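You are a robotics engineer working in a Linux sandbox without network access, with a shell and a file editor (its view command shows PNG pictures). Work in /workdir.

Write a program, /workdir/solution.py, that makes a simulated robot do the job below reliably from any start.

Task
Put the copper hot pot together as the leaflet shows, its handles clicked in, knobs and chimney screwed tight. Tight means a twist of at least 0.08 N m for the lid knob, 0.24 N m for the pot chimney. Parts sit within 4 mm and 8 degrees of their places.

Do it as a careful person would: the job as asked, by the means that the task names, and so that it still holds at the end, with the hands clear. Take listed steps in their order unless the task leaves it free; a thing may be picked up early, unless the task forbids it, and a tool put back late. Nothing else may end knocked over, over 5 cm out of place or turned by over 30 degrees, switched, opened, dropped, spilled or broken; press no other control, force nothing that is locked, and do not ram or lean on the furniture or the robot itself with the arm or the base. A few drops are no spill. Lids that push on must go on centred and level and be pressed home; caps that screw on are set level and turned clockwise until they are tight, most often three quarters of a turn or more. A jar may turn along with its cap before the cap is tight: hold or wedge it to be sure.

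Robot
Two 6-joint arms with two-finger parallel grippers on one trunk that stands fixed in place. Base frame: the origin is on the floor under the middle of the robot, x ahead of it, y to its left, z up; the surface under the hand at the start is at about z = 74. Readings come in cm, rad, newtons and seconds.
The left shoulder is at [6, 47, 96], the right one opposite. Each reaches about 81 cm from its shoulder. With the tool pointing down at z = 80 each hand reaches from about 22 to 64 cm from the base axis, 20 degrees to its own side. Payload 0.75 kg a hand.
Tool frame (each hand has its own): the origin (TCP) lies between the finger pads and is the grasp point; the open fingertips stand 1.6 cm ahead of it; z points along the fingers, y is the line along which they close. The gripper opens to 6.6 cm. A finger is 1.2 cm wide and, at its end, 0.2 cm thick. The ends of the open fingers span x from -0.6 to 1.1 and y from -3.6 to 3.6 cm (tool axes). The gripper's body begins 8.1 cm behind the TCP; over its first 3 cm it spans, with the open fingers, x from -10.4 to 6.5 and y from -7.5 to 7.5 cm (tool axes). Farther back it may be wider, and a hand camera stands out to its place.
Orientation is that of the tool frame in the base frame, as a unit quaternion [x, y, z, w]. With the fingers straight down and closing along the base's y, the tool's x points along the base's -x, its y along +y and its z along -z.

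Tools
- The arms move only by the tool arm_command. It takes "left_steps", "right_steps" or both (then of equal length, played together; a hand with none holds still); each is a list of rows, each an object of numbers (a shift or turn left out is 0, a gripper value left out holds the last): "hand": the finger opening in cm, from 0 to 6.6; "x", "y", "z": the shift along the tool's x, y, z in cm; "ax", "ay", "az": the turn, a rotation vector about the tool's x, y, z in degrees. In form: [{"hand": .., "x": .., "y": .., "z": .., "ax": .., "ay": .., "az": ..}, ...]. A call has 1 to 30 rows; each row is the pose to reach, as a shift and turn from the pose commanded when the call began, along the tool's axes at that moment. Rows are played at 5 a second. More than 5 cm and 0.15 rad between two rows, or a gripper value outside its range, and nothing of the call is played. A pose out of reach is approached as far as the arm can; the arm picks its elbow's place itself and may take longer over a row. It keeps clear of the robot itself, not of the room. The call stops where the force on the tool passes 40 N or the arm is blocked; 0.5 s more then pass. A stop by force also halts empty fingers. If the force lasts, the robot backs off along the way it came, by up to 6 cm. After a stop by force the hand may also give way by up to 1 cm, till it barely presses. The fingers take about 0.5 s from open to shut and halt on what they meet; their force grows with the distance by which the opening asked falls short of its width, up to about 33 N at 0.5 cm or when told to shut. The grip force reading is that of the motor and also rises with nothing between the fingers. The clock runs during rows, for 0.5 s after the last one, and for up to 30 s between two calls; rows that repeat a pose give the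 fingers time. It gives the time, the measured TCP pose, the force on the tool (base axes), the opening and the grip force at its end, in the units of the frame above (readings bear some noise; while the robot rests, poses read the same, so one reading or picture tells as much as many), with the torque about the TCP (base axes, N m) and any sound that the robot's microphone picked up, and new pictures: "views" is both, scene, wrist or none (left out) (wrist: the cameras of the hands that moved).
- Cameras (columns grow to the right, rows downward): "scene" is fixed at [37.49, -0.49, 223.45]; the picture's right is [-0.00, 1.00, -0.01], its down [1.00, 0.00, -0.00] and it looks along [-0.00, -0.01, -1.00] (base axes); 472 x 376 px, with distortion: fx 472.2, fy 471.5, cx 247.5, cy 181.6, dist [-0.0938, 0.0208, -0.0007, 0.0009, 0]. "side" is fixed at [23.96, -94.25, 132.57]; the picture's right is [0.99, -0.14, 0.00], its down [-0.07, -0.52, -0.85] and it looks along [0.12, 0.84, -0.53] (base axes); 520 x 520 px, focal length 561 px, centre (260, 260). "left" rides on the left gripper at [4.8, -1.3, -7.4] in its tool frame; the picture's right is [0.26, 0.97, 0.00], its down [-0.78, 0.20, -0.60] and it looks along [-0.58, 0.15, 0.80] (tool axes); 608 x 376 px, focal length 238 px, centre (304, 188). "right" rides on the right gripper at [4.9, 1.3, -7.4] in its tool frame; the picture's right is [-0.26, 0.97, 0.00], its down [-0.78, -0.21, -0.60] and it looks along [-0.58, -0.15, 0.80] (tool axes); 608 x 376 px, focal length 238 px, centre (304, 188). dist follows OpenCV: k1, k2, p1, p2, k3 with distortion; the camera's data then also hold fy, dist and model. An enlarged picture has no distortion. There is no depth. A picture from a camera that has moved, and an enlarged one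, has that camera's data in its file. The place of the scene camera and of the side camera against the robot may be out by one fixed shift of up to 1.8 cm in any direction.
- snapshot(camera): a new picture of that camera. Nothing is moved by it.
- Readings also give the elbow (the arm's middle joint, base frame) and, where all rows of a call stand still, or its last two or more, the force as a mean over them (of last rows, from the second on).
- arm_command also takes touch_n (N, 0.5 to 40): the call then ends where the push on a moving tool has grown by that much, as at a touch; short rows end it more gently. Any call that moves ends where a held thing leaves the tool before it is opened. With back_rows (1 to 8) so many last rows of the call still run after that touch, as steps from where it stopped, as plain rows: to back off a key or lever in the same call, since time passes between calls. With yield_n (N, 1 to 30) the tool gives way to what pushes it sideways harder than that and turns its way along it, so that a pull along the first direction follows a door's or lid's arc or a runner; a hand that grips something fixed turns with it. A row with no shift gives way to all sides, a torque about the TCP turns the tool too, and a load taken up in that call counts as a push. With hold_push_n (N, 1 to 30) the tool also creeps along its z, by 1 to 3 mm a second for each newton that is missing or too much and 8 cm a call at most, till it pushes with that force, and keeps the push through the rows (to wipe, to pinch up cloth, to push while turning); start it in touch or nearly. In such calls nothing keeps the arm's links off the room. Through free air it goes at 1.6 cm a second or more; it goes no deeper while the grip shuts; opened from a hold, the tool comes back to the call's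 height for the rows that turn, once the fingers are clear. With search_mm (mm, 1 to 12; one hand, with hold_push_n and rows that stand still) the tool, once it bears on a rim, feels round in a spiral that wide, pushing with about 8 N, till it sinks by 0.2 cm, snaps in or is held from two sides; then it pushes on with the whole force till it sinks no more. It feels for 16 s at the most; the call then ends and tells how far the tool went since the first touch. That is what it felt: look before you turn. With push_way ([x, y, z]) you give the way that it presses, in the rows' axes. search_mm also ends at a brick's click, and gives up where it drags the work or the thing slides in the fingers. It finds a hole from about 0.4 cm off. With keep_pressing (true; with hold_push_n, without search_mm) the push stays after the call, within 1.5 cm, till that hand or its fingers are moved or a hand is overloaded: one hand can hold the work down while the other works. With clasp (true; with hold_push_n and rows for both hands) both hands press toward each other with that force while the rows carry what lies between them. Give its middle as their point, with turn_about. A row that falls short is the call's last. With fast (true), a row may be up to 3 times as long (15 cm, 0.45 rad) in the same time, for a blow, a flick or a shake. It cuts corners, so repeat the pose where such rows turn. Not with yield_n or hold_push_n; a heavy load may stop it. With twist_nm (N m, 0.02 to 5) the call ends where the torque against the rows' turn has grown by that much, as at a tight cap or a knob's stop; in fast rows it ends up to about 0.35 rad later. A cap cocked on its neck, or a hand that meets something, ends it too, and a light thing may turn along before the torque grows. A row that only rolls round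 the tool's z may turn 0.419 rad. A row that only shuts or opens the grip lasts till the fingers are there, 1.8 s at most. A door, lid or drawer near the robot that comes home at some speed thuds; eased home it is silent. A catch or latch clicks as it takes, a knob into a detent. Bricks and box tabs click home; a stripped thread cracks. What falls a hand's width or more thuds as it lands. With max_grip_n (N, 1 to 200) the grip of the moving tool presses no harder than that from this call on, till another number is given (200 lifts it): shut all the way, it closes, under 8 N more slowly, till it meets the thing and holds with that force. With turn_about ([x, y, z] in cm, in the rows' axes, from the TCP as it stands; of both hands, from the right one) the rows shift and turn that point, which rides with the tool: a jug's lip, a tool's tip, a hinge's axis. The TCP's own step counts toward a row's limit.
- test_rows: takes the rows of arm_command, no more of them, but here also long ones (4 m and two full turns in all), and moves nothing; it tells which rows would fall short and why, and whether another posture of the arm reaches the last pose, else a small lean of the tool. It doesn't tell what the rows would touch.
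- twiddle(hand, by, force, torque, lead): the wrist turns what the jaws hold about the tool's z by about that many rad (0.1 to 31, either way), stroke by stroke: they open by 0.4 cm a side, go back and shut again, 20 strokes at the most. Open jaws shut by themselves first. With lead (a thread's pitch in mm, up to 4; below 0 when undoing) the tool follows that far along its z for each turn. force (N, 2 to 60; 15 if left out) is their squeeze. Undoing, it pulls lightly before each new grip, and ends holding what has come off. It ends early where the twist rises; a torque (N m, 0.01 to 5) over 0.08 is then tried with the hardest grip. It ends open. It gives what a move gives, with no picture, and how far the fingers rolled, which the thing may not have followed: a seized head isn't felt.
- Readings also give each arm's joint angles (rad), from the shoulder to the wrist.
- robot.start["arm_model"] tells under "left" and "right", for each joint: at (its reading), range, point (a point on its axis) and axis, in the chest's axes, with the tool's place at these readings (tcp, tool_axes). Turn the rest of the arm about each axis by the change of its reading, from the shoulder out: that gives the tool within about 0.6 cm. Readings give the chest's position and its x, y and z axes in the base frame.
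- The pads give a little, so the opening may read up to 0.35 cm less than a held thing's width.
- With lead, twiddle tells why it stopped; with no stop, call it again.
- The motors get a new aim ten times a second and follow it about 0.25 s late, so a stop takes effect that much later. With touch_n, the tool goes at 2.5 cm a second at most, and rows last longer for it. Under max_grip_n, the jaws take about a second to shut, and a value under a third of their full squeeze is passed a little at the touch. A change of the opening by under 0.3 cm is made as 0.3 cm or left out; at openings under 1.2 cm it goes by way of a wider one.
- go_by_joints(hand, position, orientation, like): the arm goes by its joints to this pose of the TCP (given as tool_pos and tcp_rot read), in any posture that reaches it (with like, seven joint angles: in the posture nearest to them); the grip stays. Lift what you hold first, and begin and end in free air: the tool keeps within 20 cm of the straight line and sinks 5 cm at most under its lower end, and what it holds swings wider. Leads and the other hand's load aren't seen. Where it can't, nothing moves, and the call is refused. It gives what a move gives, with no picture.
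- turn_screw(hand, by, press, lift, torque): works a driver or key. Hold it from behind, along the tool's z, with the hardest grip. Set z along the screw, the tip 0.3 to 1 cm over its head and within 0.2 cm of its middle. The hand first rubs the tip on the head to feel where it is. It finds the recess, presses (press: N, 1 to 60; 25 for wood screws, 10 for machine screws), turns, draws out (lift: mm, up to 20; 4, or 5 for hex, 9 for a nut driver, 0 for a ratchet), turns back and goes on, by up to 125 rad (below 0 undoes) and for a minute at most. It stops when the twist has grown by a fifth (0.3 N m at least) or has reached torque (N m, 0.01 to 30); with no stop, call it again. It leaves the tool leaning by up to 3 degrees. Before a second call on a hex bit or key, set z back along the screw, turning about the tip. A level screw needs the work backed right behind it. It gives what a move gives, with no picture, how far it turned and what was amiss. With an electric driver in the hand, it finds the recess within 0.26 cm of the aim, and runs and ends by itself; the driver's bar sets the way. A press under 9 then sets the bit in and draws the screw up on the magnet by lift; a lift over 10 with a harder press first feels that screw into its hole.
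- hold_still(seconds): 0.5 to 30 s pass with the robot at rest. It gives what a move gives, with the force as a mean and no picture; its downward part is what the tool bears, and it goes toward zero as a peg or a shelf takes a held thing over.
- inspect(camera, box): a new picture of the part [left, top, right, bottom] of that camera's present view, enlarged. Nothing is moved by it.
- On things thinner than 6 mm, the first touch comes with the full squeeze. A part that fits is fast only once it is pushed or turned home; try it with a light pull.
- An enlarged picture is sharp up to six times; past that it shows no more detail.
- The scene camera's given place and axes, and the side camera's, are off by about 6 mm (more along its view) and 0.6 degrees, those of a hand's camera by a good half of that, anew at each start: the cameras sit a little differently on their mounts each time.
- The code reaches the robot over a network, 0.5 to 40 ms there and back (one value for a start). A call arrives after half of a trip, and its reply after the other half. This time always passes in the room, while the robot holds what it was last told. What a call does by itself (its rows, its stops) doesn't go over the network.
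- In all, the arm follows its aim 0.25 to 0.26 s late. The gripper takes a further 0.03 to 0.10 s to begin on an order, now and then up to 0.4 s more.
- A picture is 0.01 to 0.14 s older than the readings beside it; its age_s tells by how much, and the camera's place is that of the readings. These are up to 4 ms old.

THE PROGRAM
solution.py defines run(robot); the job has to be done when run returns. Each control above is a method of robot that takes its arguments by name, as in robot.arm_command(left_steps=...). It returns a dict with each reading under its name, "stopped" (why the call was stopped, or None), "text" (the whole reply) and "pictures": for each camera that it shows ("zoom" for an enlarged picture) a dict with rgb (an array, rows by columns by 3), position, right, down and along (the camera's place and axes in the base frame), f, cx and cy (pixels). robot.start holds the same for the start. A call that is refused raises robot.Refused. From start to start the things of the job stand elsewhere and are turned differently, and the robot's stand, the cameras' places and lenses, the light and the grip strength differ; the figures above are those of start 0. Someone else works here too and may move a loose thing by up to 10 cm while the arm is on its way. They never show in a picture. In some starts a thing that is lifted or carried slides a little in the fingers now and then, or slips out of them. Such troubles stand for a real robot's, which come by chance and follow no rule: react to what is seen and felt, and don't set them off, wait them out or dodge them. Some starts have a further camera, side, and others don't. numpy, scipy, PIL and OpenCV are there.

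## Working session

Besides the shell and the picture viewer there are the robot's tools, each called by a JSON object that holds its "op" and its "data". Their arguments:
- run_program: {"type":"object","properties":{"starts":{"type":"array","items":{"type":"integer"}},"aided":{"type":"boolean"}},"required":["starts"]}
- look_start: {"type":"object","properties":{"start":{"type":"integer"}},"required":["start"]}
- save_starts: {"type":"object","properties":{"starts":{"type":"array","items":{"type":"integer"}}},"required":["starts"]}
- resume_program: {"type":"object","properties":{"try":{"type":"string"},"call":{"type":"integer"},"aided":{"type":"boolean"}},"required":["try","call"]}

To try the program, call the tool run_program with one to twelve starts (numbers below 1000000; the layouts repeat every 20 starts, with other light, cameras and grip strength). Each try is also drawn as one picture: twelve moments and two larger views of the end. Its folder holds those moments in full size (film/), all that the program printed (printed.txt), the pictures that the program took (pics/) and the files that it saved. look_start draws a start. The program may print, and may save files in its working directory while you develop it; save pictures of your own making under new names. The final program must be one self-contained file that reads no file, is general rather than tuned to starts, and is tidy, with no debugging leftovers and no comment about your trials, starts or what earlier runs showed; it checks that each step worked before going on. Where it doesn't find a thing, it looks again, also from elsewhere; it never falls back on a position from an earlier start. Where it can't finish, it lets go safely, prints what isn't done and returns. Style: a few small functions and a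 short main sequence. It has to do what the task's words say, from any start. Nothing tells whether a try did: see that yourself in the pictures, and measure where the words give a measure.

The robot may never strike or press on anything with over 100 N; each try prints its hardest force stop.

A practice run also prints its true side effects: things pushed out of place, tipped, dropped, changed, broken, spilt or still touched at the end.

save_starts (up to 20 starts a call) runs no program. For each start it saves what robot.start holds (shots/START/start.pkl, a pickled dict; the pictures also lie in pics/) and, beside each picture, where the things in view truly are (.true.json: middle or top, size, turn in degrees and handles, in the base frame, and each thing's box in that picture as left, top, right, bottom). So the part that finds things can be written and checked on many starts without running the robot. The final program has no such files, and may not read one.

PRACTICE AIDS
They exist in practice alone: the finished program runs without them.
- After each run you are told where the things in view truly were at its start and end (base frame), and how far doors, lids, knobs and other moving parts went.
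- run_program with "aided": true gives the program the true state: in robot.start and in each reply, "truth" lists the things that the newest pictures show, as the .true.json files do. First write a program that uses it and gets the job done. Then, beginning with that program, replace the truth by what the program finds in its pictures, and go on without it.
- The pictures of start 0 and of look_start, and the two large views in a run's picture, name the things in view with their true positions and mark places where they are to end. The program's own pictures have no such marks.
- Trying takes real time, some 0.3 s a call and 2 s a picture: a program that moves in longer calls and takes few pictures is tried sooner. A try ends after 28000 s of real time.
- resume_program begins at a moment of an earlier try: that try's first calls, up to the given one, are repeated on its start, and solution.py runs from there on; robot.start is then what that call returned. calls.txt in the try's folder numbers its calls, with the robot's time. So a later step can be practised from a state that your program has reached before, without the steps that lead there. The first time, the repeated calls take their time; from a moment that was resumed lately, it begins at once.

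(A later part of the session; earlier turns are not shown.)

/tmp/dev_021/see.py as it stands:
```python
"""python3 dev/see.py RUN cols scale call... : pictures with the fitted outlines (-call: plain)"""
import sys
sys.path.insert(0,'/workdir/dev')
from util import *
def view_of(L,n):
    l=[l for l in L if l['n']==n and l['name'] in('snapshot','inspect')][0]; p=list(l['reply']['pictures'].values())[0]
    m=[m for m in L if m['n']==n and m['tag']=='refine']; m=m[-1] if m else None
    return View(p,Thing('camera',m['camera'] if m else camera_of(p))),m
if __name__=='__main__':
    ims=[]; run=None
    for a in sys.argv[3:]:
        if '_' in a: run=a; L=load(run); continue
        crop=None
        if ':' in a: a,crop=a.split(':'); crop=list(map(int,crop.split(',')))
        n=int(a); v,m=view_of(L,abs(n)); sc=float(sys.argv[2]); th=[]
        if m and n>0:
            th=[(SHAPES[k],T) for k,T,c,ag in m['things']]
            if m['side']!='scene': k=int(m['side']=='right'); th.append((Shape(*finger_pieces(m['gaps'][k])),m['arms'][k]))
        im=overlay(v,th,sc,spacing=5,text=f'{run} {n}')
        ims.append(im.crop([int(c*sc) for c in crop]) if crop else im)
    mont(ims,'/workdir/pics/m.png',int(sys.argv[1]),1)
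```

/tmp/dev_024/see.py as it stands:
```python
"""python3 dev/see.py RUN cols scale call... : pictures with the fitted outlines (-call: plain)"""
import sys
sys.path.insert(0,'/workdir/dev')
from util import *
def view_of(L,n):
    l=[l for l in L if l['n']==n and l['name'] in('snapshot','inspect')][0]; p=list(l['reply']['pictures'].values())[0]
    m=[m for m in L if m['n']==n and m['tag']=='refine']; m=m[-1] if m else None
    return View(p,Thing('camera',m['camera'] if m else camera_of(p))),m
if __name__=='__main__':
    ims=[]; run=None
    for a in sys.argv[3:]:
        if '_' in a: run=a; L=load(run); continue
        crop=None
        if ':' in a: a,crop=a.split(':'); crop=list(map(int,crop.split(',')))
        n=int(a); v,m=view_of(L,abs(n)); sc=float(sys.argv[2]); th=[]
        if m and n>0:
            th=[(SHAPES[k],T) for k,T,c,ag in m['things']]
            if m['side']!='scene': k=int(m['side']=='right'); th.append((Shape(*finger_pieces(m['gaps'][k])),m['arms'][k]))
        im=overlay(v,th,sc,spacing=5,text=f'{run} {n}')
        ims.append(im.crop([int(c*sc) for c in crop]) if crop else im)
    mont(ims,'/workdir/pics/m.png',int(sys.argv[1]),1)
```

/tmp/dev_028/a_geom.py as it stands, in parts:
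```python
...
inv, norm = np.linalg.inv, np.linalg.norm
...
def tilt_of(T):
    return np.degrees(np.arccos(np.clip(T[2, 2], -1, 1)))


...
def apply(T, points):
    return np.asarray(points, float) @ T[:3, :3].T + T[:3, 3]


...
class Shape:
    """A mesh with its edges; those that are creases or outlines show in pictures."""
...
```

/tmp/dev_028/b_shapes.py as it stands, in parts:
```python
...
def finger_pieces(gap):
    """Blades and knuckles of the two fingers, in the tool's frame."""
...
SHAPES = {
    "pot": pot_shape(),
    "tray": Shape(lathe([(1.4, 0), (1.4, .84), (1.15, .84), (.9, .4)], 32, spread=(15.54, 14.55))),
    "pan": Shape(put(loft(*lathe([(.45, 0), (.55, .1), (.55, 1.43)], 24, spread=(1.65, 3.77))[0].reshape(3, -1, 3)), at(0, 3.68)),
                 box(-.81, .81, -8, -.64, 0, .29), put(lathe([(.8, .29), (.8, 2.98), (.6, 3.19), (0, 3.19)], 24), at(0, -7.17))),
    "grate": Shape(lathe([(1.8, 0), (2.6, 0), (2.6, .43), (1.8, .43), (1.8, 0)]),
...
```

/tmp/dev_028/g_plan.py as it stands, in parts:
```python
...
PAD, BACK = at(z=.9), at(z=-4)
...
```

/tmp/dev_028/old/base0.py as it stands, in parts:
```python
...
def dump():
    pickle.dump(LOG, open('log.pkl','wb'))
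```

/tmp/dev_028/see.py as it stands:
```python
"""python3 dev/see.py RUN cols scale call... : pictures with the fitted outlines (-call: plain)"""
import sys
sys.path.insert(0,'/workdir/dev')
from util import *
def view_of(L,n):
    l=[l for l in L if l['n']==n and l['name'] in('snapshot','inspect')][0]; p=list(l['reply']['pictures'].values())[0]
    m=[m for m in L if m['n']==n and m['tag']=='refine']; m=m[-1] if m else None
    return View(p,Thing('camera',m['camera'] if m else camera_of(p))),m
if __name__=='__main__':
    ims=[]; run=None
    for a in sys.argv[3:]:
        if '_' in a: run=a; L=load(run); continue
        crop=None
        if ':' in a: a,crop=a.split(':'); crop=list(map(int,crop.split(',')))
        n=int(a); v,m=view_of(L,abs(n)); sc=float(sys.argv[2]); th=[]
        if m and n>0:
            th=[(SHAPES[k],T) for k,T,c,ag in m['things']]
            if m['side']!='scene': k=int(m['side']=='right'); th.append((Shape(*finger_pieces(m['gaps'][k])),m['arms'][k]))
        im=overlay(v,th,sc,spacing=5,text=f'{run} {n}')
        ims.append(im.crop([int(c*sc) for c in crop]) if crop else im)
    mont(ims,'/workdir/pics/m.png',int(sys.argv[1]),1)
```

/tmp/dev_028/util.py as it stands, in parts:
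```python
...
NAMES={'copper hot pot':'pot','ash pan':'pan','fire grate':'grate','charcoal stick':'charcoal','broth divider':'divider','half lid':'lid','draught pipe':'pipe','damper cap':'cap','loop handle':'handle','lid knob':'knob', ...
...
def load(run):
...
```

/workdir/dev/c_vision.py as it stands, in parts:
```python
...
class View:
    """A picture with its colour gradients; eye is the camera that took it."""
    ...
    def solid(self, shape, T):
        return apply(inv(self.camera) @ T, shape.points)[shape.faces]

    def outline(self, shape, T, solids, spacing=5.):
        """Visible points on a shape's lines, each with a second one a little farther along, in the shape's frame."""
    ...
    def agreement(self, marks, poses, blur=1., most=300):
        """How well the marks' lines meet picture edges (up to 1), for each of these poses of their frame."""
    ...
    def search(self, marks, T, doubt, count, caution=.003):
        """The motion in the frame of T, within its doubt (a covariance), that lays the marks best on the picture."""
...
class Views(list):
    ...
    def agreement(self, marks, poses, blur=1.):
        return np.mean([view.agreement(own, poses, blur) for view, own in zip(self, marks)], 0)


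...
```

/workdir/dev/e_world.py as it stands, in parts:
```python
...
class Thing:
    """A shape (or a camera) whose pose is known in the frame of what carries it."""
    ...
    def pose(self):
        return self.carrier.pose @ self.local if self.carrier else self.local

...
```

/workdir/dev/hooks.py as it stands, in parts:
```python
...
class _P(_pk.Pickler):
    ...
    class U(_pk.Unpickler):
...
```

```bash
cd /workdir && cat > dev/slid.py <<'E'
"""in-hand search at each look of lower_in: near and far scores, motion, and true error before/after"""
import sys
sys.path.insert(0,'/workdir/dev')
from util import *
from see import view_of
import see
out=[]
for run in sorted(os.path.basename(r) for p in sys.argv[2:] for r in glob.glob(f'/workdir/runs/{p}*')):
    L=load(run)
    for i,l in enumerate(L):
        if l['name'] in('inspect','snapshot'): pic=l
        if l['name']=='arm_command': mv=l
        if l['tag']=='refine' and pic['who'][-4:-2]==['lower_in','look'] and pic['name']=='inspect' and l['sought']:
            side=l['side']; held=[j for j,x in enumerate(l['things']) if x[2]==side]
            if not held or l['things'][held[0]][0] not in l['sought']: continue
            k,T,c,g=l['things'][held[0]]; A=l['arms'][side=='right']
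            p=list(pic['reply']['pictures'].values())[0]; v=View(p,Thing('camera',l['camera']))
            solids=[v.solid(Shape(*finger_pieces(l['gaps'][side=='right'])),A)]+[v.solid(SHAPES[a],b) for a,b,_,_ in l['things']]
            m=v.outline(SHAPES[k],T,solids,4.); m=m[::len(m)//350+1]
            if len(m)<20: continue
            F=A@PAD; inner=inv(F)@T; m=apply(inner,m); res=[]
            for spread,count in (((.03,.02,.03,.2,.3,.2),600),((.3,.02,.4,1,4,1),3000),((.5,.02,.8,4,15,5),3000)):
                mo=v.search(m,F,np.diag(spread)**2,count,.008); U=F@pose(mo[:3],mo[3:]); res.append((v.agreement(m,U[None])[0],mo,U@inner))
            tr=(pic['reply'].get('truth') or [])+(mv['reply'].get('truth') or []); P=[x for x in l['things'] if x[0]=='pot'][0][1]
            pot=[t for t in tr if 'hot pot' in t['name']]; ts=[t for t in tr if NAMES.get(t['name'])==k]; err=[np.full(3,np.nan)]*3; tt=-1
            if pot and ts:
                mid=apply(T,SHAPES[k].middle); t=min(ts,key=lambda t:norm(np.array(t['centre'])-mid)); tt=t['tilt']
                err=[10*((apply(U,SHAPES[k].middle)-P[:3,3])-(np.r_[t['centre'][:2],np.mean(t['foot_top_z'])]-(*pot[0]['centre'][:2],74))) for _,_,U in res]
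            out.append(dict(run=run,n=l['n'],kind=k,score=[r[0] for r in res],motion=[r[1] for r in res],err=err,tilt=[tilt_of(r[2]) for r in res],true_tilt=tt,count=len(m)))
pickle.dump(out,open(sys.argv[1],'wb'))
E
(python3 dev/slid.py /tmp/s24.pkl 024 & python3 dev/slid.py /tmp/s32.pkl 032; wait); python3 - <<'E'
import pickle,numpy as np
np.set_printoptions(precision=1,suppress=True,linewidth=200)
o=pickle.load(open('/tmp/s24.pkl','rb'))+pickle.load(open('/tmp/s32.pkl','rb'))
for k in ['grate','charcoal','divider','handle','lid','knob','chimney','pipe','cap']:
    a=[x for x in o if x['kind']==k]
    if not a: continue
    s=np.array([x['score'] for x in a]); g=s[:,1:].max(1)-s[:,0]
    print(k,len(a),'near',np.round(np.percentile(s[:,0],[0,10,50]),2).tolist(),'gain pct',np.round(np.percentile(g,[50,80,90,100]),2).tolist())
    for x,gg in zip(a,g):
        if gg>.05:
            j=1+int(x['score'][2]>x['score'][1]+.02)
            print('   ',x['run'][9:],x['n'],np.round(x['score'],2).tolist(),'mo',10*x['motion'][j][:3],x['motion'][j][3:],'err',x['err'][0],x['err'][j],'tilt %.0f %.0f true %d'%(x['tilt'][0],x['tilt'][j],x['true_tilt']))
E
```

```text
grate 31 near [0.09, 0.47, 0.57] gain pct [-0.0, 0.01, 0.13, 0.37]
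    112 121 [0.5299999713897705, 0.6000000238418579, 0.550000011920929] mo [-1.2 -0.  -1.2] [-0.6  1.3 -1.2] err [ 0.  -0.3 -1.7] [ 0.1  0.1 -0.3] tilt 3 5 true 5
    117 213 [0.49000000953674316, 0.6200000047683716, 0.6100000143051147] mo [-0.2 -0.1 -4. ] [-0.3  1.7  0.2] err [-0.2  1.5 -4.9] [-0.7 -0.1 -1. ] tilt 3 2 true 1
    117 229 [0.10999999940395355, 0.3100000023841858, 0.47999998927116394] mo [-1.5  0.1 -2.2] [-0.2 18.3 -1.4] err [ 0.3  1.8 -5.2] [-0.3 -0.1 -0.4] tilt 2 16 true 18
    117 254 [0.10000000149011612, 0.1599999964237213, 0.3799999952316284] mo [-1.8 -0.1 -0.8] [ 2.  28.6  2. ] err [-0.7  2.2 -6.2] [-0.6  0.5 -0.9] tilt 0 29 true 30
    117 278 [0.09000000357627869, 0.20000000298023224, 0.30000001192092896] mo [-2.9  0.  -0.8] [-1.9 40.4 -1.1] err [-0.9  1.6 -7.8] [-0.7  0.5  0.1] tilt 1 41 true 40
charcoal 20 near [0.57, 0.64, 0.74] gain pct [-0.0, -0.0, -0.0, 0.0]
divider 102 near [0.29, 0.46, 0.56] gain pct [0.07, 0.11, 0.13, 0.26]
    100 183 [0.6200000047683716, 0.699999988079071, 0.699999988079071] mo [-0.6 -0.   0.4] [-0.2 -3.4 -0.4] err [ 1.   1.5 -0. ] [ 1.8  2.6 -0.3] tilt 0 3 true 0
    100 256 [0.5899999737739563, 0.6700000166893005, 0.6499999761581421] mo [-0.9 -0.1  1.2] [-0.1 -3.7 -0.6] err [ 0.2 -0.4 -0.5] [ 1.7 -1.7 -1.4] tilt 0 3 true 1
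    100 271 [0.5600000023841858, 0.6600000262260437, 0.6399999856948853] mo [-0.6 -0.2  1.3] [-0.3 -5.2 -0.1] err [ 0.7 -1.  -1.1] [ 2.1 -2.4 -2.4] tilt 1 5 true 1
    100 339 [0.5899999737739563, 0.6399999856948853, 0.6299999952316284] mo [-0.2 -0.1  0.8] [-0.2 -3.  -0.5] err [ 0.2  1.3 -0.7] [-0.   2.4 -1.4] tilt 0 3 true 0
    101 227 [0.6800000071525574, 0.75, 0.7400000095367432] mo [-0.9 -0.1  0.5] [-0.1 -3.  -0.6] err [-1.9  1.5 -0.2] [-3.1  2.5 -0.7] tilt 1 2 true 0
    101 235 [0.6600000262260437, 0.7400000095367432, 0.7300000190734863] mo [-0.8 -0.1  0.3] [-0.3 -5.  -0.2] err [-1.4  2.2 -1.5] [-2.9  3.5 -1.7] tilt 0 5 true 3
    101 248 [0.6299999952316284, 0.7200000286102295, 0.7099999785423279] mo [-0.6 -0.1  0.2] [-0.2 -4.8 -0.3] err [-1.4  2.3 -2. ] [-2.9  3.5 -2.1] tilt 0 5 true 3
    101 257 [0.6499999761581421, 0.6600000262260437, 0.7699999809265137] mo [ 4.5 -0.2 -8. ] [8.8 1.7 0.9] err [-2.5  3.8 -2.6] [2.3 2.7 5.8] tilt 3 10 true 18
    101 296 [0.6299999952316284, 0.7099999785423279, 0.699999988079071] mo [-0.8 -0.1  0.8] [-0.3 -2.5 -0.4] err [-0.1 -0.5 -1.8] [ 0.9 -1.4 -2.6] tilt 1 3 true 0
    102 218 [0.5699999928474426, 0.6399999856948853, 0.6499999761581421] mo [-1.3 -0.   0.3] [-0.4 -3.1 -0.4] err [-0.   0.9 -0.8] [-1.4  1.9 -1.3] tilt 0 3 true 1
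    102 250 [0.41999998688697815, 0.5099999904632568, 0.49000000953674316] mo [-1.5 -0.2  1.1] [-0.6 -3.8 -0.4] err [ 0.8 -0.4  0. ] [ 2.6 -2.  -1. ] tilt 0 4 true 0
    102 317 [0.49000000953674316, 0.5600000023841858, 0.550000011920929] mo [-0.5  0.   0.3] [-0.3 -3.4 -0.6] err [ 0.2  0.2 -0.7] [-0.1  1.6 -0.8] tilt 0 3 true 0
    103 177 [0.49000000953674316, 0.5799999833106995, 0.5699999928474426] mo [-2.  -0.   1.4] [-0.2 -0.3 -0.1] err [-0.5  1.   1. ] [ 0.7  2.4 -0.4] tilt 0 0 true 3
    103 210 [0.46000000834465027, 0.5799999833106995, 0.5799999833106995] mo [-2.7 -0.1  1.1] [-0.3 -1.9 -0.6] err [-1.9  1.1  0.3] [-4.1  3.  -0.9] tilt 1 1 true 0
    103 252 [0.36000001430511475, 0.47999998927116394, 0.4699999988079071] mo [-2.   0.   0.5] [-0.3 -3.6 -0.6] err [-0.8  0.2 -1.2] [ 1.4 -1.4 -1.6] tilt 0 4 true 0
    103 319 [0.49000000953674316, 0.550000011920929, 0.550000011920929] mo [-0.9 -0.1  0.4] [-0.4 -2.3 -0.4] err [ 0.   0.7 -0.1] [-0.3  2.1 -0.6] tilt 0 2 true 1
    104 183 [0.5699999928474426, 0.6299999952316284, 0.6100000143051147] mo [-0.2 -0.1  0.3] [-0.2 -3.3 -0.1] err [ 0.   1.1 -0.3] [ 0.7  2.  -0.4] tilt 0 3 true 1
    104 219 [0.5699999928474426, 0.6299999952316284, 0.6200000047683716] mo [-0.7 -0.1  0.1] [-0.2 -2.6  0.1] err [-1.6  0.  -0.7] [-2.7  0.9 -0.6] tilt 0 2 true 0
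    104 258 [0.4699999988079071, 0.550000011920929, 0.550000011920929] mo [-1.  -0.   0.6] [-0.2 -2.6 -0.3] err [ 0.3 -0.8 -0.7] [ 1.5 -1.7 -1.4] tilt 0 3 true 0
    104 342 [0.4699999988079071, 0.5699999928474426, 0.550000011920929] mo [-0.5 -0.2  1.3] [-0.2 -2.7 -0.2] err [-2.4 -0.1  0.2] [-2.7  1.4 -0.9] tilt 1 2 true 1
    105 177 [0.4699999988079071, 0.550000011920929, 0.5400000214576721] mo [-0.9 -0.1  0.5] [-0.2 -3.3 -0.5] err [0.1 0.2 0.5] [1.2 1.5 0.1] tilt 0 3 true 0
    105 217 [0.4699999988079071, 0.6100000143051147, 0.6100000143051147] mo [-2.9  0.   0.8] [-0.3 -2.8 -0.4] err [ 0.7 -0.9 -0.7] [-2.1  1.3 -1.6] tilt 0 3 true 1
    105 254 [0.44999998807907104, 0.5, 0.5299999713897705] mo [ 6.3 -0.2  0.4] [-0.2 -9.  -0.7] err [1.  0.1 0.6] [-2.5  2.6  0.4] tilt 0 9 true 0
    106 178 [0.550000011920929, 0.6399999856948853, 0.6399999856948853] mo [-1.  -0.1 -0.3] [-0.2 -2.5 -0.1] err [1.  0.2 0.4] [2.  1.4 0.6] tilt 1 2 true 0
    106 214 [0.5899999737739563, 0.6800000071525574, 0.6700000166893005] mo [-1.5 -0.1  0.8] [-0.1 -3.3 -0.7] err [-0.1  0.9  0.4] [-1.7  2.3 -0.4] tilt 0 3 true 0
    106 222 [0.5600000023841858, 0.6499999761581421, 0.6499999761581421] mo [-0.9 -0.  -0.6] [-0.3 -4.5 -0.1] err [ 0.2  0.6 -0.8] [-1.6  2.  -0. ] tilt 1 4 true 2
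    106 260 [0.550000011920929, 0.6600000262260437, 0.6499999761581421] mo [-1.7 -0.   4.5] [ 0.2  0.8 -0.8] err [ 1.2 -0.6  3.8] [ 2.  -1.8 -0.5] tilt 0 0 true 5
    106 269 [0.5400000214576721, 0.6200000047683716, 0.6200000047683716] mo [-1.2 -0.   1.8] [ 0.1 -2.4 -0.4] err [ 0.1 -0.1  3.4] [ 1.3 -1.4  1.8] tilt 1 3 true 1
    106 344 [0.550000011920929, 0.6000000238418579, 0.5899999737739563] mo [-1.  -0.1  0.3] [-0.2 -3.1 -0.2] err [-0.4  0.1 -0. ] [-0.8  1.9 -0.3] tilt 0 3 true 0
    107 209 [0.5400000214576721, 0.6200000047683716, 0.6100000143051147] mo [-1.6 -0.1  0.9] [-0.5 -1.9 -0.2] err [-1.2  0.8 -0.6] [ 0.   2.2 -1.6] tilt 1 1 true 1
    107 247 [0.5400000214576721, 0.6700000166893005, 0.6499999761581421] mo [-2.4 -0.2  1.5] [-0.2 -2.6 -0.5] err [-0.8  0.6 -0.9] [-2.9  2.5 -2.4] tilt 1 2 true 0
    107 317 [0.5899999737739563, 0.7200000286102295, 0.7200000286102295] mo [-2.9 -0.   2. ] [-0.4 -1.1 -0.6] err [-0.6  0.1  0.5] [ 2.5  0.8 -1.5] tilt 1 1 true 4
    107 385 [0.5400000214576721, 0.6499999761581421, 0.6399999856948853] mo [-3.   0.   0.6] [-0.5 -4.4 -0.5] err [-2.2  1.  -0.2] [ 1.6  2.  -0.6] tilt 1 4 true 1
    108 214 [0.49000000953674316, 0.5600000023841858, 0.5600000023841858] mo [-0.2 -0.2  0.5] [-0.1 -3.4 -0.1] err [ 0.9  0.7 -0.7] [ 1.7  1.5 -1.1] tilt 0 3 true 0
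    108 253 [0.6200000047683716, 0.6899999976158142, 0.6700000166893005] mo [-1.  -0.1  1.4] [-0.  -2.8 -0.6] err [-1.   0.6 -0.4] [-1.9  1.5 -1.8] tilt 0 3 true 0
    108 286 [0.550000011920929, 0.6399999856948853, 0.6100000143051147] mo [-1.2 -0.2  0.8] [-0.7 -3.3 -0.2] err [ 0.2 -0.3 -0.1] [ 1.8 -1.6 -0.9] tilt 0 3 true 0
    108 353 [0.4699999988079071, 0.5699999928474426, 0.5600000023841858] mo [ 0.4 -0.  -0.9] [-0.2 -3.6 -0.3] err [-0.3  0.8 -0.6] [-0.5  1.3  0.5] tilt 0 3 true 0
    109 230 [0.5799999833106995, 0.6499999761581421, 0.6399999856948853] mo [-1.1 -0.1  1.4] [-0.  -2.2 -0.4] err [-0.9  1.7 -1.3] [-2.   2.7 -2.8] tilt 0 2 true 0
    109 245 [0.6000000238418579, 0.6700000166893005, 0.6600000262260437] mo [-0.7 -0.   0.9] [-0.  -2.7 -0.5] err [-1.1  1.3 -2.3] [-2.   2.1 -3.2] tilt 0 3 true 0
    109 312 [0.6299999952316284, 0.7200000286102295, 0.7200000286102295] mo [-1.2 -0.1  0.2] [-0.3 -2.7 -0.1] err [ 0.3 -0.2 -1.1] [ 1.7  0.2 -1.3] tilt 0 2 true 0
    109 384 [0.6399999856948853, 0.7200000286102295, 0.7900000214576721] mo [-2.7 -0.2 -7.6] [  8.6 -21.   -2.3] err [0.6 0.3 0. ] [8.8 0.5 9.3] tilt 1 22 true 1
    111 254 [0.5400000214576721, 0.6499999761581421, 0.6399999856948853] mo [-1.3 -0.1  0.7] [-0.3 -3.1 -0.2] err [-0.   0.1 -1.1] [ 1.4 -1.1 -1.7] tilt 1 4 true 1
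    111 268 [0.5899999737739563, 0.699999988079071, 0.6899999976158142] mo [-0.9  0.1 -0.3] [-0.2 -4.4 -0.5] err [ 0.1  0.  -1.2] [ 1.6 -1.1 -0.9] tilt 1 5 true 1
    111 274 [0.5099999904632568, 0.6600000262260437, 0.6499999761581421] mo [-0.6 -0.2  0.1] [-0.6 -6.6  0.2] err [-0.3  0.  -1.6] [ 1.3 -1.3 -1.7] tilt 1 7 true 3
    111 339 [0.5699999928474426, 0.6200000047683716, 0.6000000238418579] mo [-0.5 -0.1  0.4] [-0.3 -3.1 -0.4] err [-0.6  1.4  0.3] [-0.8  2.8  0.1] tilt 0 3 true 1
    112 200 [0.6899999976158142, 0.75, 0.7300000190734863] mo [-1.6 -0.2  2. ] [-0.2 -1.8 -0.3] err [0.  0.4 0.3] [ 1.4  1.9 -1.6] tilt 0 2 true 0
    112 231 [0.5799999833106995, 0.6899999976158142, 0.699999988079071] mo [-3.  -0.1  1.6] [-0.3 -2.9 -0.4] err [ 0.8 -1.4 -0.2] [-2.1  1.  -1.8] tilt 0 3 true 0
    112 271 [0.5199999809265137, 0.6200000047683716, 0.6000000238418579] mo [-2.5  0.   1.6] [-0.4 -3.4 -0.7] err [ 0.  -0.2  0.3] [ 2.6 -2.2 -1.3] tilt 0 4 true 0
    113 216 [0.550000011920929, 0.6000000238418579, 0.5699999928474426] mo [ 0.1 -0.2  1.6] [-0.2 -2.6 -0.2] err [ 1.9  1.5 -0.2] [ 2.4  1.9 -1.8] tilt 0 2 true 0
    113 284 [0.5, 0.5600000023841858, 0.550000011920929] mo [-0.8 -0.1  1.7] [-0.3 -2.9 -0.6] err [ 1.1 -0.3  0.3] [ 2.2 -1.3 -1.4] tilt 0 3 true 0
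    113 376 [0.28999999165534973, 0.4399999976158142, 0.550000011920929] mo [ 9.  -0.  -0.7] [ -0.3 -12.    0.8] err [ 0.6 -0.2 -4.7] [ 2.  -6.  -3.5] tilt 1 12 true 20
    113 391 [0.36000001430511475, 0.4699999988079071, 0.5299999713897705] mo [ 4.9 -0.1 -1.7] [  0.1 -17.3  -0.3] err [ 0.4  0.1 -3.7] [ 0.5 -0.6 -1.4] tilt 0 17 true 19
    113 406 [0.3700000047683716, 0.5, 0.49000000953674316] mo [ 0.6 -0.1 -3.4] [ 0.1 -1.3  1.5] err [ 0.4 -0.3 -4.3] [ 0.4 -0.5 -1. ] tilt 0 1 true 18
    113 437 [0.5600000023841858, 0.5600000023841858, 0.6299999952316284] mo [ 6.7 -0.   1.6] [  1.  -10.4  -1.1] err [ 1.4 -0.1 -5.1] [ 2.9 -4.  -6.5] tilt 0 11 true 20
    113 452 [0.5099999904632568, 0.5199999809265137, 0.6100000143051147] mo [ 1.9 -0.2 -7. ] [6.7 0.3 0.1] err [ 1.4 -0.1 -6.4] [ 3.7 -1.   0.8] tilt 0 7 true 18
    113 467 [0.5, 0.5199999809265137, 0.6100000143051147] mo [ 3.7 -0.2  2.7] [ 0.3 -9.9 -1.1] err [ 0.9  0.6 -6.6] [ 1.5 -0.6 -9. ] tilt 0 10 true 17
    114 160 [0.5600000023841858, 0.6399999856948853, 0.6200000047683716] mo [ 0.3 -0.1  0.4] [-0.  -2.5 -0.4] err [ 1.5  1.7 -1. ] [ 1.7  1.9 -1.4] tilt 0 2 true 0
    114 192 [0.6299999952316284, 0.6800000071525574, 0.6600000262260437] mo [ 0.  -0.2  0.7] [-0.1 -3.1 -0. ] err [-1.3  1.4 -0.1] [-1.7  1.9 -0.7] tilt 0 3 true 0
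    114 309 [0.5799999833106995, 0.6399999856948853, 0.6200000047683716] mo [-0.2 -0.1  0.4] [ 0.2 -3.1 -0.3] err [ 1.1  0.7 -0.8] [ 2.   0.8 -1.1] tilt 0 3 true 1
    115 251 [0.5400000214576721, 0.6499999761581421, 0.6399999856948853] mo [-2.2 -0.2 -1.5] [0.5 0.4 1.5] err [ 0.4  0.8 -3.7] [-1.1  2.2 -2.2] tilt 2 2 true 17
    116 235 [0.6000000238418579, 0.6600000262260437, 0.6499999761581421] mo [-0.9 -0.1  0.4] [-0.2 -3.9 -0.1] err [ 0.5  0.4 -1.4] [ 1.6  1.8 -1.7] tilt 0 4 true 0
    116 268 [0.6000000238418579, 0.699999988079071, 0.6899999976158142] mo [-1.1  0.   0.4] [-0.3 -3.2 -0.5] err [-1.1  1.2 -1.4] [-2.6  2.3 -1.6] tilt 0 3 true 0
    116 330 [0.6299999952316284, 0.6899999976158142, 0.6899999976158142] mo [-1.   0.  -0.2] [-0.2 -3.2 -0. ] err [ 0.2 -0.2 -0.9] [ 2.   0.1 -0.6] tilt 0 3 true 0
    116 391 [0.6299999952316284, 0.6899999976158142, 0.6800000071525574] mo [-1.1 -0.1  0.6] [-0.2 -4.1 -0.3] err [ 0.2 -0.3 -0.9] [ 2.2 -0.2 -1.6] tilt 0 4 true 0
    118 213 [0.41999998688697815, 0.49000000953674316, 0.47999998927116394] mo [-0.7 -0.2  1.6] [-0.2 -3.4 -0.3] err [ 1.  -0.1 -1.4] [ 2.2  1.2 -2.8] tilt 0 3 true 1
    118 272 [0.3700000047683716, 0.4399999976158142, 0.4399999976158142] mo [-2.3 -0.   0.3] [-0.2 -3.9 -0.8] err [ 0.5 -0.4 -0.1] [-0.4  3.  -0.3] tilt 1 3 true 0
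    118 336 [0.5099999904632568, 0.5899999737739563, 0.5699999928474426] mo [-2.4 -0.2  1.9] [-0.4 -3.4 -0.4] err [-0.9 -0.5 -0.6] [ 2.5  0.2 -2.5] tilt 0 3 true 0
    122 206 [0.6800000071525574, 0.7400000095367432, 0.7099999785423279] mo [-1.3 -0.1  1.7] [-0.  -2.4 -0.4] err [-1.  1. -1.] [-2.3  2.3 -2.5] tilt 0 3 true 0
    122 246 [0.47999998927116394, 0.5699999928474426, 0.6399999856948853] mo [ 3.2  0.2 -4.4] [  0.4 -11.9   0.3] err [-2.6  0.8 -3.6] [-2.4  0.8  1.3] tilt 1 11 true 18
    122 261 [0.47999998927116394, 0.6200000047683716, 0.6000000238418579] mo [ 3.8  0.  -1.2] [  0.3 -10.7   0.1] err [-1.5  1.  -3.9] [-2.4  1.7 -2.4] tilt 1 10 true 17
    122 276 [0.49000000953674316, 0.6499999761581421, 0.6200000047683716] mo [ 3.5 -0.1  0.1] [ -0.4 -10.7   0.3] err [-2.2  1.2 -3.5] [-2.9  1.7 -3.1] tilt 1 10 true 17
    122 291 [0.5, 0.6299999952316284, 0.6399999856948853] mo [ 3.5 -0.2  0.3] [ -0.7 -10.    0.4] err [-1.5  0.1 -3.7] [-2.2  0.8 -3.7] tilt 1 9 true 17
    130 250 [0.5799999833106995, 0.6299999952316284, 0.6200000047683716] mo [-1.4 -0.1  1.5] [-0.3 -2.5 -0.5] err [ 0.  -1.2  0.8] [ 1.5 -2.4 -0.7] tilt 0 3 true 2
    130 318 [0.5600000023841858, 0.6100000143051147, 0.6000000238418579] mo [-1.1 -0.   0.8] [-0.3 -2.9 -0.7] err [ 0.1  0.5 -1.2] [-0.3  2.2 -1.9] tilt 0 3 true 0
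    131 170 [0.6499999761581421, 0.699999988079071, 0.699999988079071] mo [-0.8 -0.2  1.5] [-0.2 -2.4 -0.2] err [-0.3  2.  -1.2] [ 0.7  3.  -2.6] tilt 0 2 true 0
    131 202 [0.6000000238418579, 0.6600000262260437, 0.6299999952316284] mo [-0.9 -0.3  2.5] [-0.1 -1.7 -0.3] err [-2.5  1.8 -0.5] [-3.3  2.8 -3. ] tilt 1 1 true 0
    131 240 [0.5199999809265137, 0.6000000238418579, 0.5699999928474426] mo [-1.7 -0.1  1.7] [-0.5 -3.3 -0.4] err [-0.8  0.7 -1.2] [ 1.  -0.9 -2.9] tilt 0 4 true 0
handle 43 near [0.32, 0.5, 0.59] gain pct [0.06, 0.1, 0.11, 0.25]
    100 447 [0.6399999856948853, 0.7200000286102295, 0.699999988079071] mo [-0.5  0.   1.4] [ 1.7  4.6 -0.2] err [-0.2 -0.6  0.8] [-1.4 -1.7 -0.4] tilt 0 5 true 1
    101 413 [0.5600000023841858, 0.6100000143051147, 0.6000000238418579] mo [0.4 0.  0.6] [-0.4 -2.6  0.2] err [-3.1  1.3 -0.4] [-2.3  1.1 -0.9] tilt 0 3 true 1
    101 477 [0.5600000023841858, 0.6299999952316284, 0.6299999952316284] mo [-2.2 -0.  -0.3] [ 0.3  6.8 -0.4] err [-2.  -1.  -1.4] [-2.7 -1.5 -0.9] tilt 0 7 true 1
    102 373 [0.6200000047683716, 0.6899999976158142, 0.6800000071525574] mo [-0.5  0.2  2.6] [-0.1  0.  -0.2] err [-0.1 -0.8  1.3] [ 0.2 -0.4 -1.1] tilt 0 0 true 0
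    102 523 [0.6000000238418579, 0.699999988079071, 0.7099999785423279] mo [-0.5  0.   1.4] [ 0.8  4.8 -0.3] err [-1.1  0.3  1.8] [-2.5 -0.4  0.5] tilt 1 5 true 3
    103 356 [0.6100000143051147, 0.6800000071525574, 0.6600000262260437] mo [0.1 0.1 0.5] [-0.7 -2.  -0. ] err [-1.9  0.  -0.5] [-1.4 -0.  -1.1] tilt 0 2 true 1
    104 457 [0.6200000047683716, 0.699999988079071, 0.699999988079071] mo [-1.2  0.   0.7] [ 0.5  5.8 -0.5] err [-0.5 -0.3  0.7] [-1.5 -0.9  0.2] tilt 0 6 true 0
    105 360 [0.6100000143051147, 0.6800000071525574, 0.6499999761581421] mo [-0.4  0.1  1.3] [-0.9 -1.3  0.2] err [ 0.2  0.2 -1.1] [ 1.2  0.1 -2.2] tilt 0 1 true 0
    106 383 [0.5099999904632568, 0.6000000238418579, 0.5600000023841858] mo [1.  0.  2.8] [-0.1 -2.1  0.4] err [-1.4  0.6  1.3] [-1.2  0.6 -1.6] tilt 0 2 true 0
    106 394 [0.3199999928474426, 0.5, 0.49000000953674316] mo [ 1.6  0.  -0.3] [-1.3  3.5 -0.8] err [-1.6 -0.2  0.5] [-4.1  1.8  0.8] tilt 1 3 true 1
    106 466 [0.5099999904632568, 0.6100000143051147, 0.6100000143051147] mo [-0.6  0.   1.5] [1.4 4.2 0.1] err [-1.1 -0.8  0.9] [-1.8 -1.6 -0.6] tilt 0 4 true 0
    107 423 [0.5899999737739563, 0.6899999976158142, 0.6800000071525574] mo [-0.4  0.2  2.6] [ 1.1  3.4 -0.2] err [-0.3  0.1  0.8] [-0.7 -0.8 -1.5] tilt 0 4 true 1
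    107 510 [0.6700000166893005, 0.7400000095367432, 0.7300000190734863] mo [0.6 0.2 2.5] [-0.1 -1.5 -0. ] err [-1.3  1.1  1.4] [-1.4  1.3 -1. ] tilt 1 2 true 1
    108 397 [0.5699999928474426, 0.6299999952316284, 0.6499999761581421] mo [-2.9  0.1  5.3] [-0.8  3.1  0.9] err [-0.2 -0.3 -1.3] [ 2.2 -1.4 -6. ] tilt 0 3 true 0
    109 416 [0.6200000047683716, 0.7300000190734863, 0.7200000286102295] mo [-0.7  0.1  1.2] [ 1.2  5.2 -0.3] err [ 0.4 -1.2  1.2] [-0.1 -2.8  0.2] tilt 0 5 true 0
    109 505 [0.6299999952316284, 0.6899999976158142, 0.6899999976158142] mo [-2.   0.2  1.7] [-0.2 -0.2  0.2] err [-1.8 -0.7  0.3] [-0.4  0.3 -1.3] tilt 1 1 true 0
    111 368 [0.5400000214576721, 0.5899999737739563, 0.5699999928474426] mo [1.1 0.  3.1] [-0.1 -1.6  0.3] err [-2.6  1.1  0.3] [-2.1  0.9 -3. ] tilt 0 2 true 1
    111 451 [0.5, 0.550000011920929, 0.5600000023841858] mo [-0.2 -0.1  0.5] [ 0.8  3.9 -0.4] err [-1.3 -0.9 -0.4] [-2.4 -1.8 -0.9] tilt 1 3 true 0
    112 378 [0.5, 0.6100000143051147, 0.5799999833106995] mo [0.8 0.1 1.2] [-0.9 -3.4 -0.1] err [-0.8 -0.3 -0.2] [ 0.1 -0.2 -1.4] tilt 0 3 true 1
    112 453 [0.5799999833106995, 0.6299999952316284, 0.6299999952316284] mo [0.  0.1 1.1] [ 1.3  2.5 -0.4] err [ 0.2 -0.1  0.4] [-0.7 -1.  -0.4] tilt 0 3 true 1
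    113 505 [0.550000011920929, 0.6000000238418579, 0.6000000238418579] mo [0.  0.2 3.3] [-0.2 -0.7  0.3] err [-0.8 -0.1  1.2] [-0.5  0.1 -1.9] tilt 1 1 true 0
    113 578 [0.5, 0.6000000238418579, 0.5899999737739563] mo [-0.4  0.   0.9] [ 0.4  3.2 -0.2] err [-1.6 -1.7  1.3] [-2.4 -2.2  0.5] tilt 0 3 true 1
    114 340 [0.5, 0.75, 0.7300000190734863] mo [0.9 0.3 5.3] [-0.1  1.9 -0.1] err [0.5 0.8 4.3] [-0.5 -0.3 -1. ] tilt 0 2 true 2
    114 355 [0.5699999928474426, 0.6700000166893005, 0.75] mo [2.8 0.2 2.6] [-5.6 -3.2  0.1] err [ 1.9 -1.1  2.7] [-1.  -1.   0.3] tilt 2 5 true 4
    114 361 [0.5099999904632568, 0.5899999737739563, 0.6399999856948853] mo [-2.   0.1  1.2] [ -6.7 -14.8   2.4] err [ 4.1 -2.5  1.7] [6.  5.7 1.5] tilt 1 16 true 10
    115 407 [0.5199999809265137, 0.6100000143051147, 0.5699999928474426] mo [0.4 0.1 2.2] [-0.5 -2.2 -0. ] err [-0.4 -2.8  1.3] [-0.5 -2.1 -0.5] tilt 0 2 true 1
    131 339 [0.5199999809265137, 0.6100000143051147, 0.6100000143051147] mo [0.2 0.  1.6] [-0.6 -2.5  0.2] err [-1.8 -0.7 -1.6] [-0.6 -1.3 -3.2] tilt 0 3 true 1
knob 32 near [0.26, 0.3, 0.4] gain pct [0.01, 0.01, 0.04, 0.08]
    115 869 [0.27000001072883606, 0.36000001430511475, 0.36000001430511475] mo [-1.1  0.1  1.7] [ 0.5 -2.1 -0.3] err [-0.3  1.4  1.9] [0.1 0.3 0.4] tilt 1 3 true 3
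chimney 28 near [0.51, 0.56, 0.65] gain pct [0.02, 0.07, 0.1, 0.13]
    101 965 [0.6399999856948853, 0.75, 0.7400000095367432] mo [-0.2  0.   2. ] [ 0.1 -0.1  0.3] err [nan nan nan] [nan nan nan] tilt 0 0 true -1
    101 972 [0.6899999976158142, 0.7400000095367432, 0.7400000095367432] mo [-0.1 -0.   1.2] [ 0.4  0.1 -0.1] err [nan nan nan] [nan nan nan] tilt 0 0 true -1
    101 980 [0.6899999976158142, 0.75, 0.7599999904632568] mo [-0.4  0.   1.5] [0.4 0.5 0.7] err [nan nan nan] [nan nan nan] tilt 0 0 true -1
    101 991 [0.699999988079071, 0.7599999904632568, 0.7300000190734863] mo [-0.3  0.2  1.1] [0.3 0.4 0.6] err [nan nan nan] [nan nan nan] tilt 0 0 true -1
    101 1003 [0.6700000166893005, 0.7599999904632568, 0.75] mo [-0.4 -0.   1.6] [-0.4  0.4 -0.2] err [nan nan nan] [nan nan nan] tilt 0 0 true -1
    101 1011 [0.6899999976158142, 0.7599999904632568, 0.75] mo [-0.4  0.1  1.2] [0.5 0.4 0.6] err [nan nan nan] [nan nan nan] tilt 0 1 true -1
    101 1053 [0.6299999952316284, 0.7599999904632568, 0.75] mo [-0.4 -0.   2. ] [-0.7  0.3  0.8] err [nan nan nan] [nan nan nan] tilt 1 0 true -1
    101 1065 [0.699999988079071, 0.7599999904632568, 0.75] mo [-0.5  0.1  1.8] [-0.1  0.4 -0.1] err [nan nan nan] [nan nan nan] tilt 1 0 true -1
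    101 1075 [0.6200000047683716, 0.7400000095367432, 0.7400000095367432] mo [-0.5  0.1  0.7] [-0.8  3.9  0.4] err [nan nan nan] [nan nan nan] tilt 0 4 true -1
    106 915 [0.550000011920929, 0.6299999952316284, 0.6299999952316284] mo [ 1.1 -0.2 -1.5] [-1.1 -0.7 -0.1] err [nan nan nan] [nan nan nan] tilt 1 1 true -1
pipe 17 near [0.65, 0.66, 0.72] gain pct [0.0, 0.0, 0.01, 0.01]
cap 16 near [0.53, 0.56, 0.63] gain pct [0.0, 0.01, 0.01, 0.04]
```

```bash
cd /workdir && python3 dev/see.py 2 1.0 032_start116 268 -268 032_start113 578 -578; cat dev/fitp.py | head -50
```

```text
"""Fit of shape parameters to pictures. items: list of (View, T guess, occluder solids list[(shape,T)], pose group id)"""
import sys
sys.path.insert(0,'/workdir/dev')
from util import *
def fit(make,p0,sd,items,pose_sd=(.3,.3,.3,2,2,2),reaches=(12,8,6,4,3,3,3)):
    names=list(p0); p=np.array([p0[k] for k in names],float); P0=p.copy(); sd=np.array([sd.get(k,sd['*']) for k in names])
    Ts=[it[1].copy() for it in items]; groups=sorted({it[3] for it in items}); tot=np.zeros(len(p)+6*len(groups))
    mk=lambda p:make(**dict(zip(names,p)))
    for reach in reaches:
        sh=mk(p); D=np.array([(mk(p+1e-3*e).points-sh.points)/1e-3 for e in np.eye(len(p))]); Js,O,S=[],[],[]
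        for (v,_,occ,g),T in zip(items,Ts):
            m=v.outline(sh,T,[v.solid(sh,T)]+[v.solid(*o) for o in occ],5.)
            E=sh.points[sh.edges]; a=E[:,0]; d=E[:,1]-a
            t=np.clip(((m[:,0,None]-a)*d).sum(2)/((d*d).sum(1)+1e-12),0,1); k=norm(a+t[...,None]*d-m[:,0,None],axis=2).argmin(1); t=t[np.arange(len(k)),k]
            dm=D[:,sh.edges[k,0]]*(1-t)[:,None]+D[:,sh.edges[k,1]]*t[:,None]
            J,o,s=v.evidence(m,T,reach); F=np.zeros((len(m),len(tot))); F[:,:len(p)]=(dm*J[:,:3]).sum(2).T; i=len(p)+6*groups.index(g); F[:,i:i+6]=J
            Js.append(F);O.append(o);S.append(s)
        known=np.diag(1/np.r_[sd,np.tile(pose_sd,len(groups))]**2)
        x,info=settle(np.vstack(Js),np.vstack(O),np.vstack(S),known,-tot,np.geomspace(reach/2,max(.7,reach/6),8)); tot+=x; p=p+x[:len(p)]
        for j,it in enumerate(items):
            i=len(p)+6*groups.index(it[3]); Ts[j]=Ts[j]@pose(x[i:i+3],x[i+3:i+6])
    err=np.sqrt(np.diag(inv(info)))
    print(' '.join(f'{k}={v:.2f}({e*100:.0f})' for k,v,e in zip(names,p,err)))
    sh=mk(p)
    print('agree',np.array([v.agreement(v.outline(sh,T,[v.solid(sh,T)]+[v.solid(*o) for o in occ],5.),T[None])[0] for (v,_,occ,g),T in zip(items,Ts)]))
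    return sh,Ts
```

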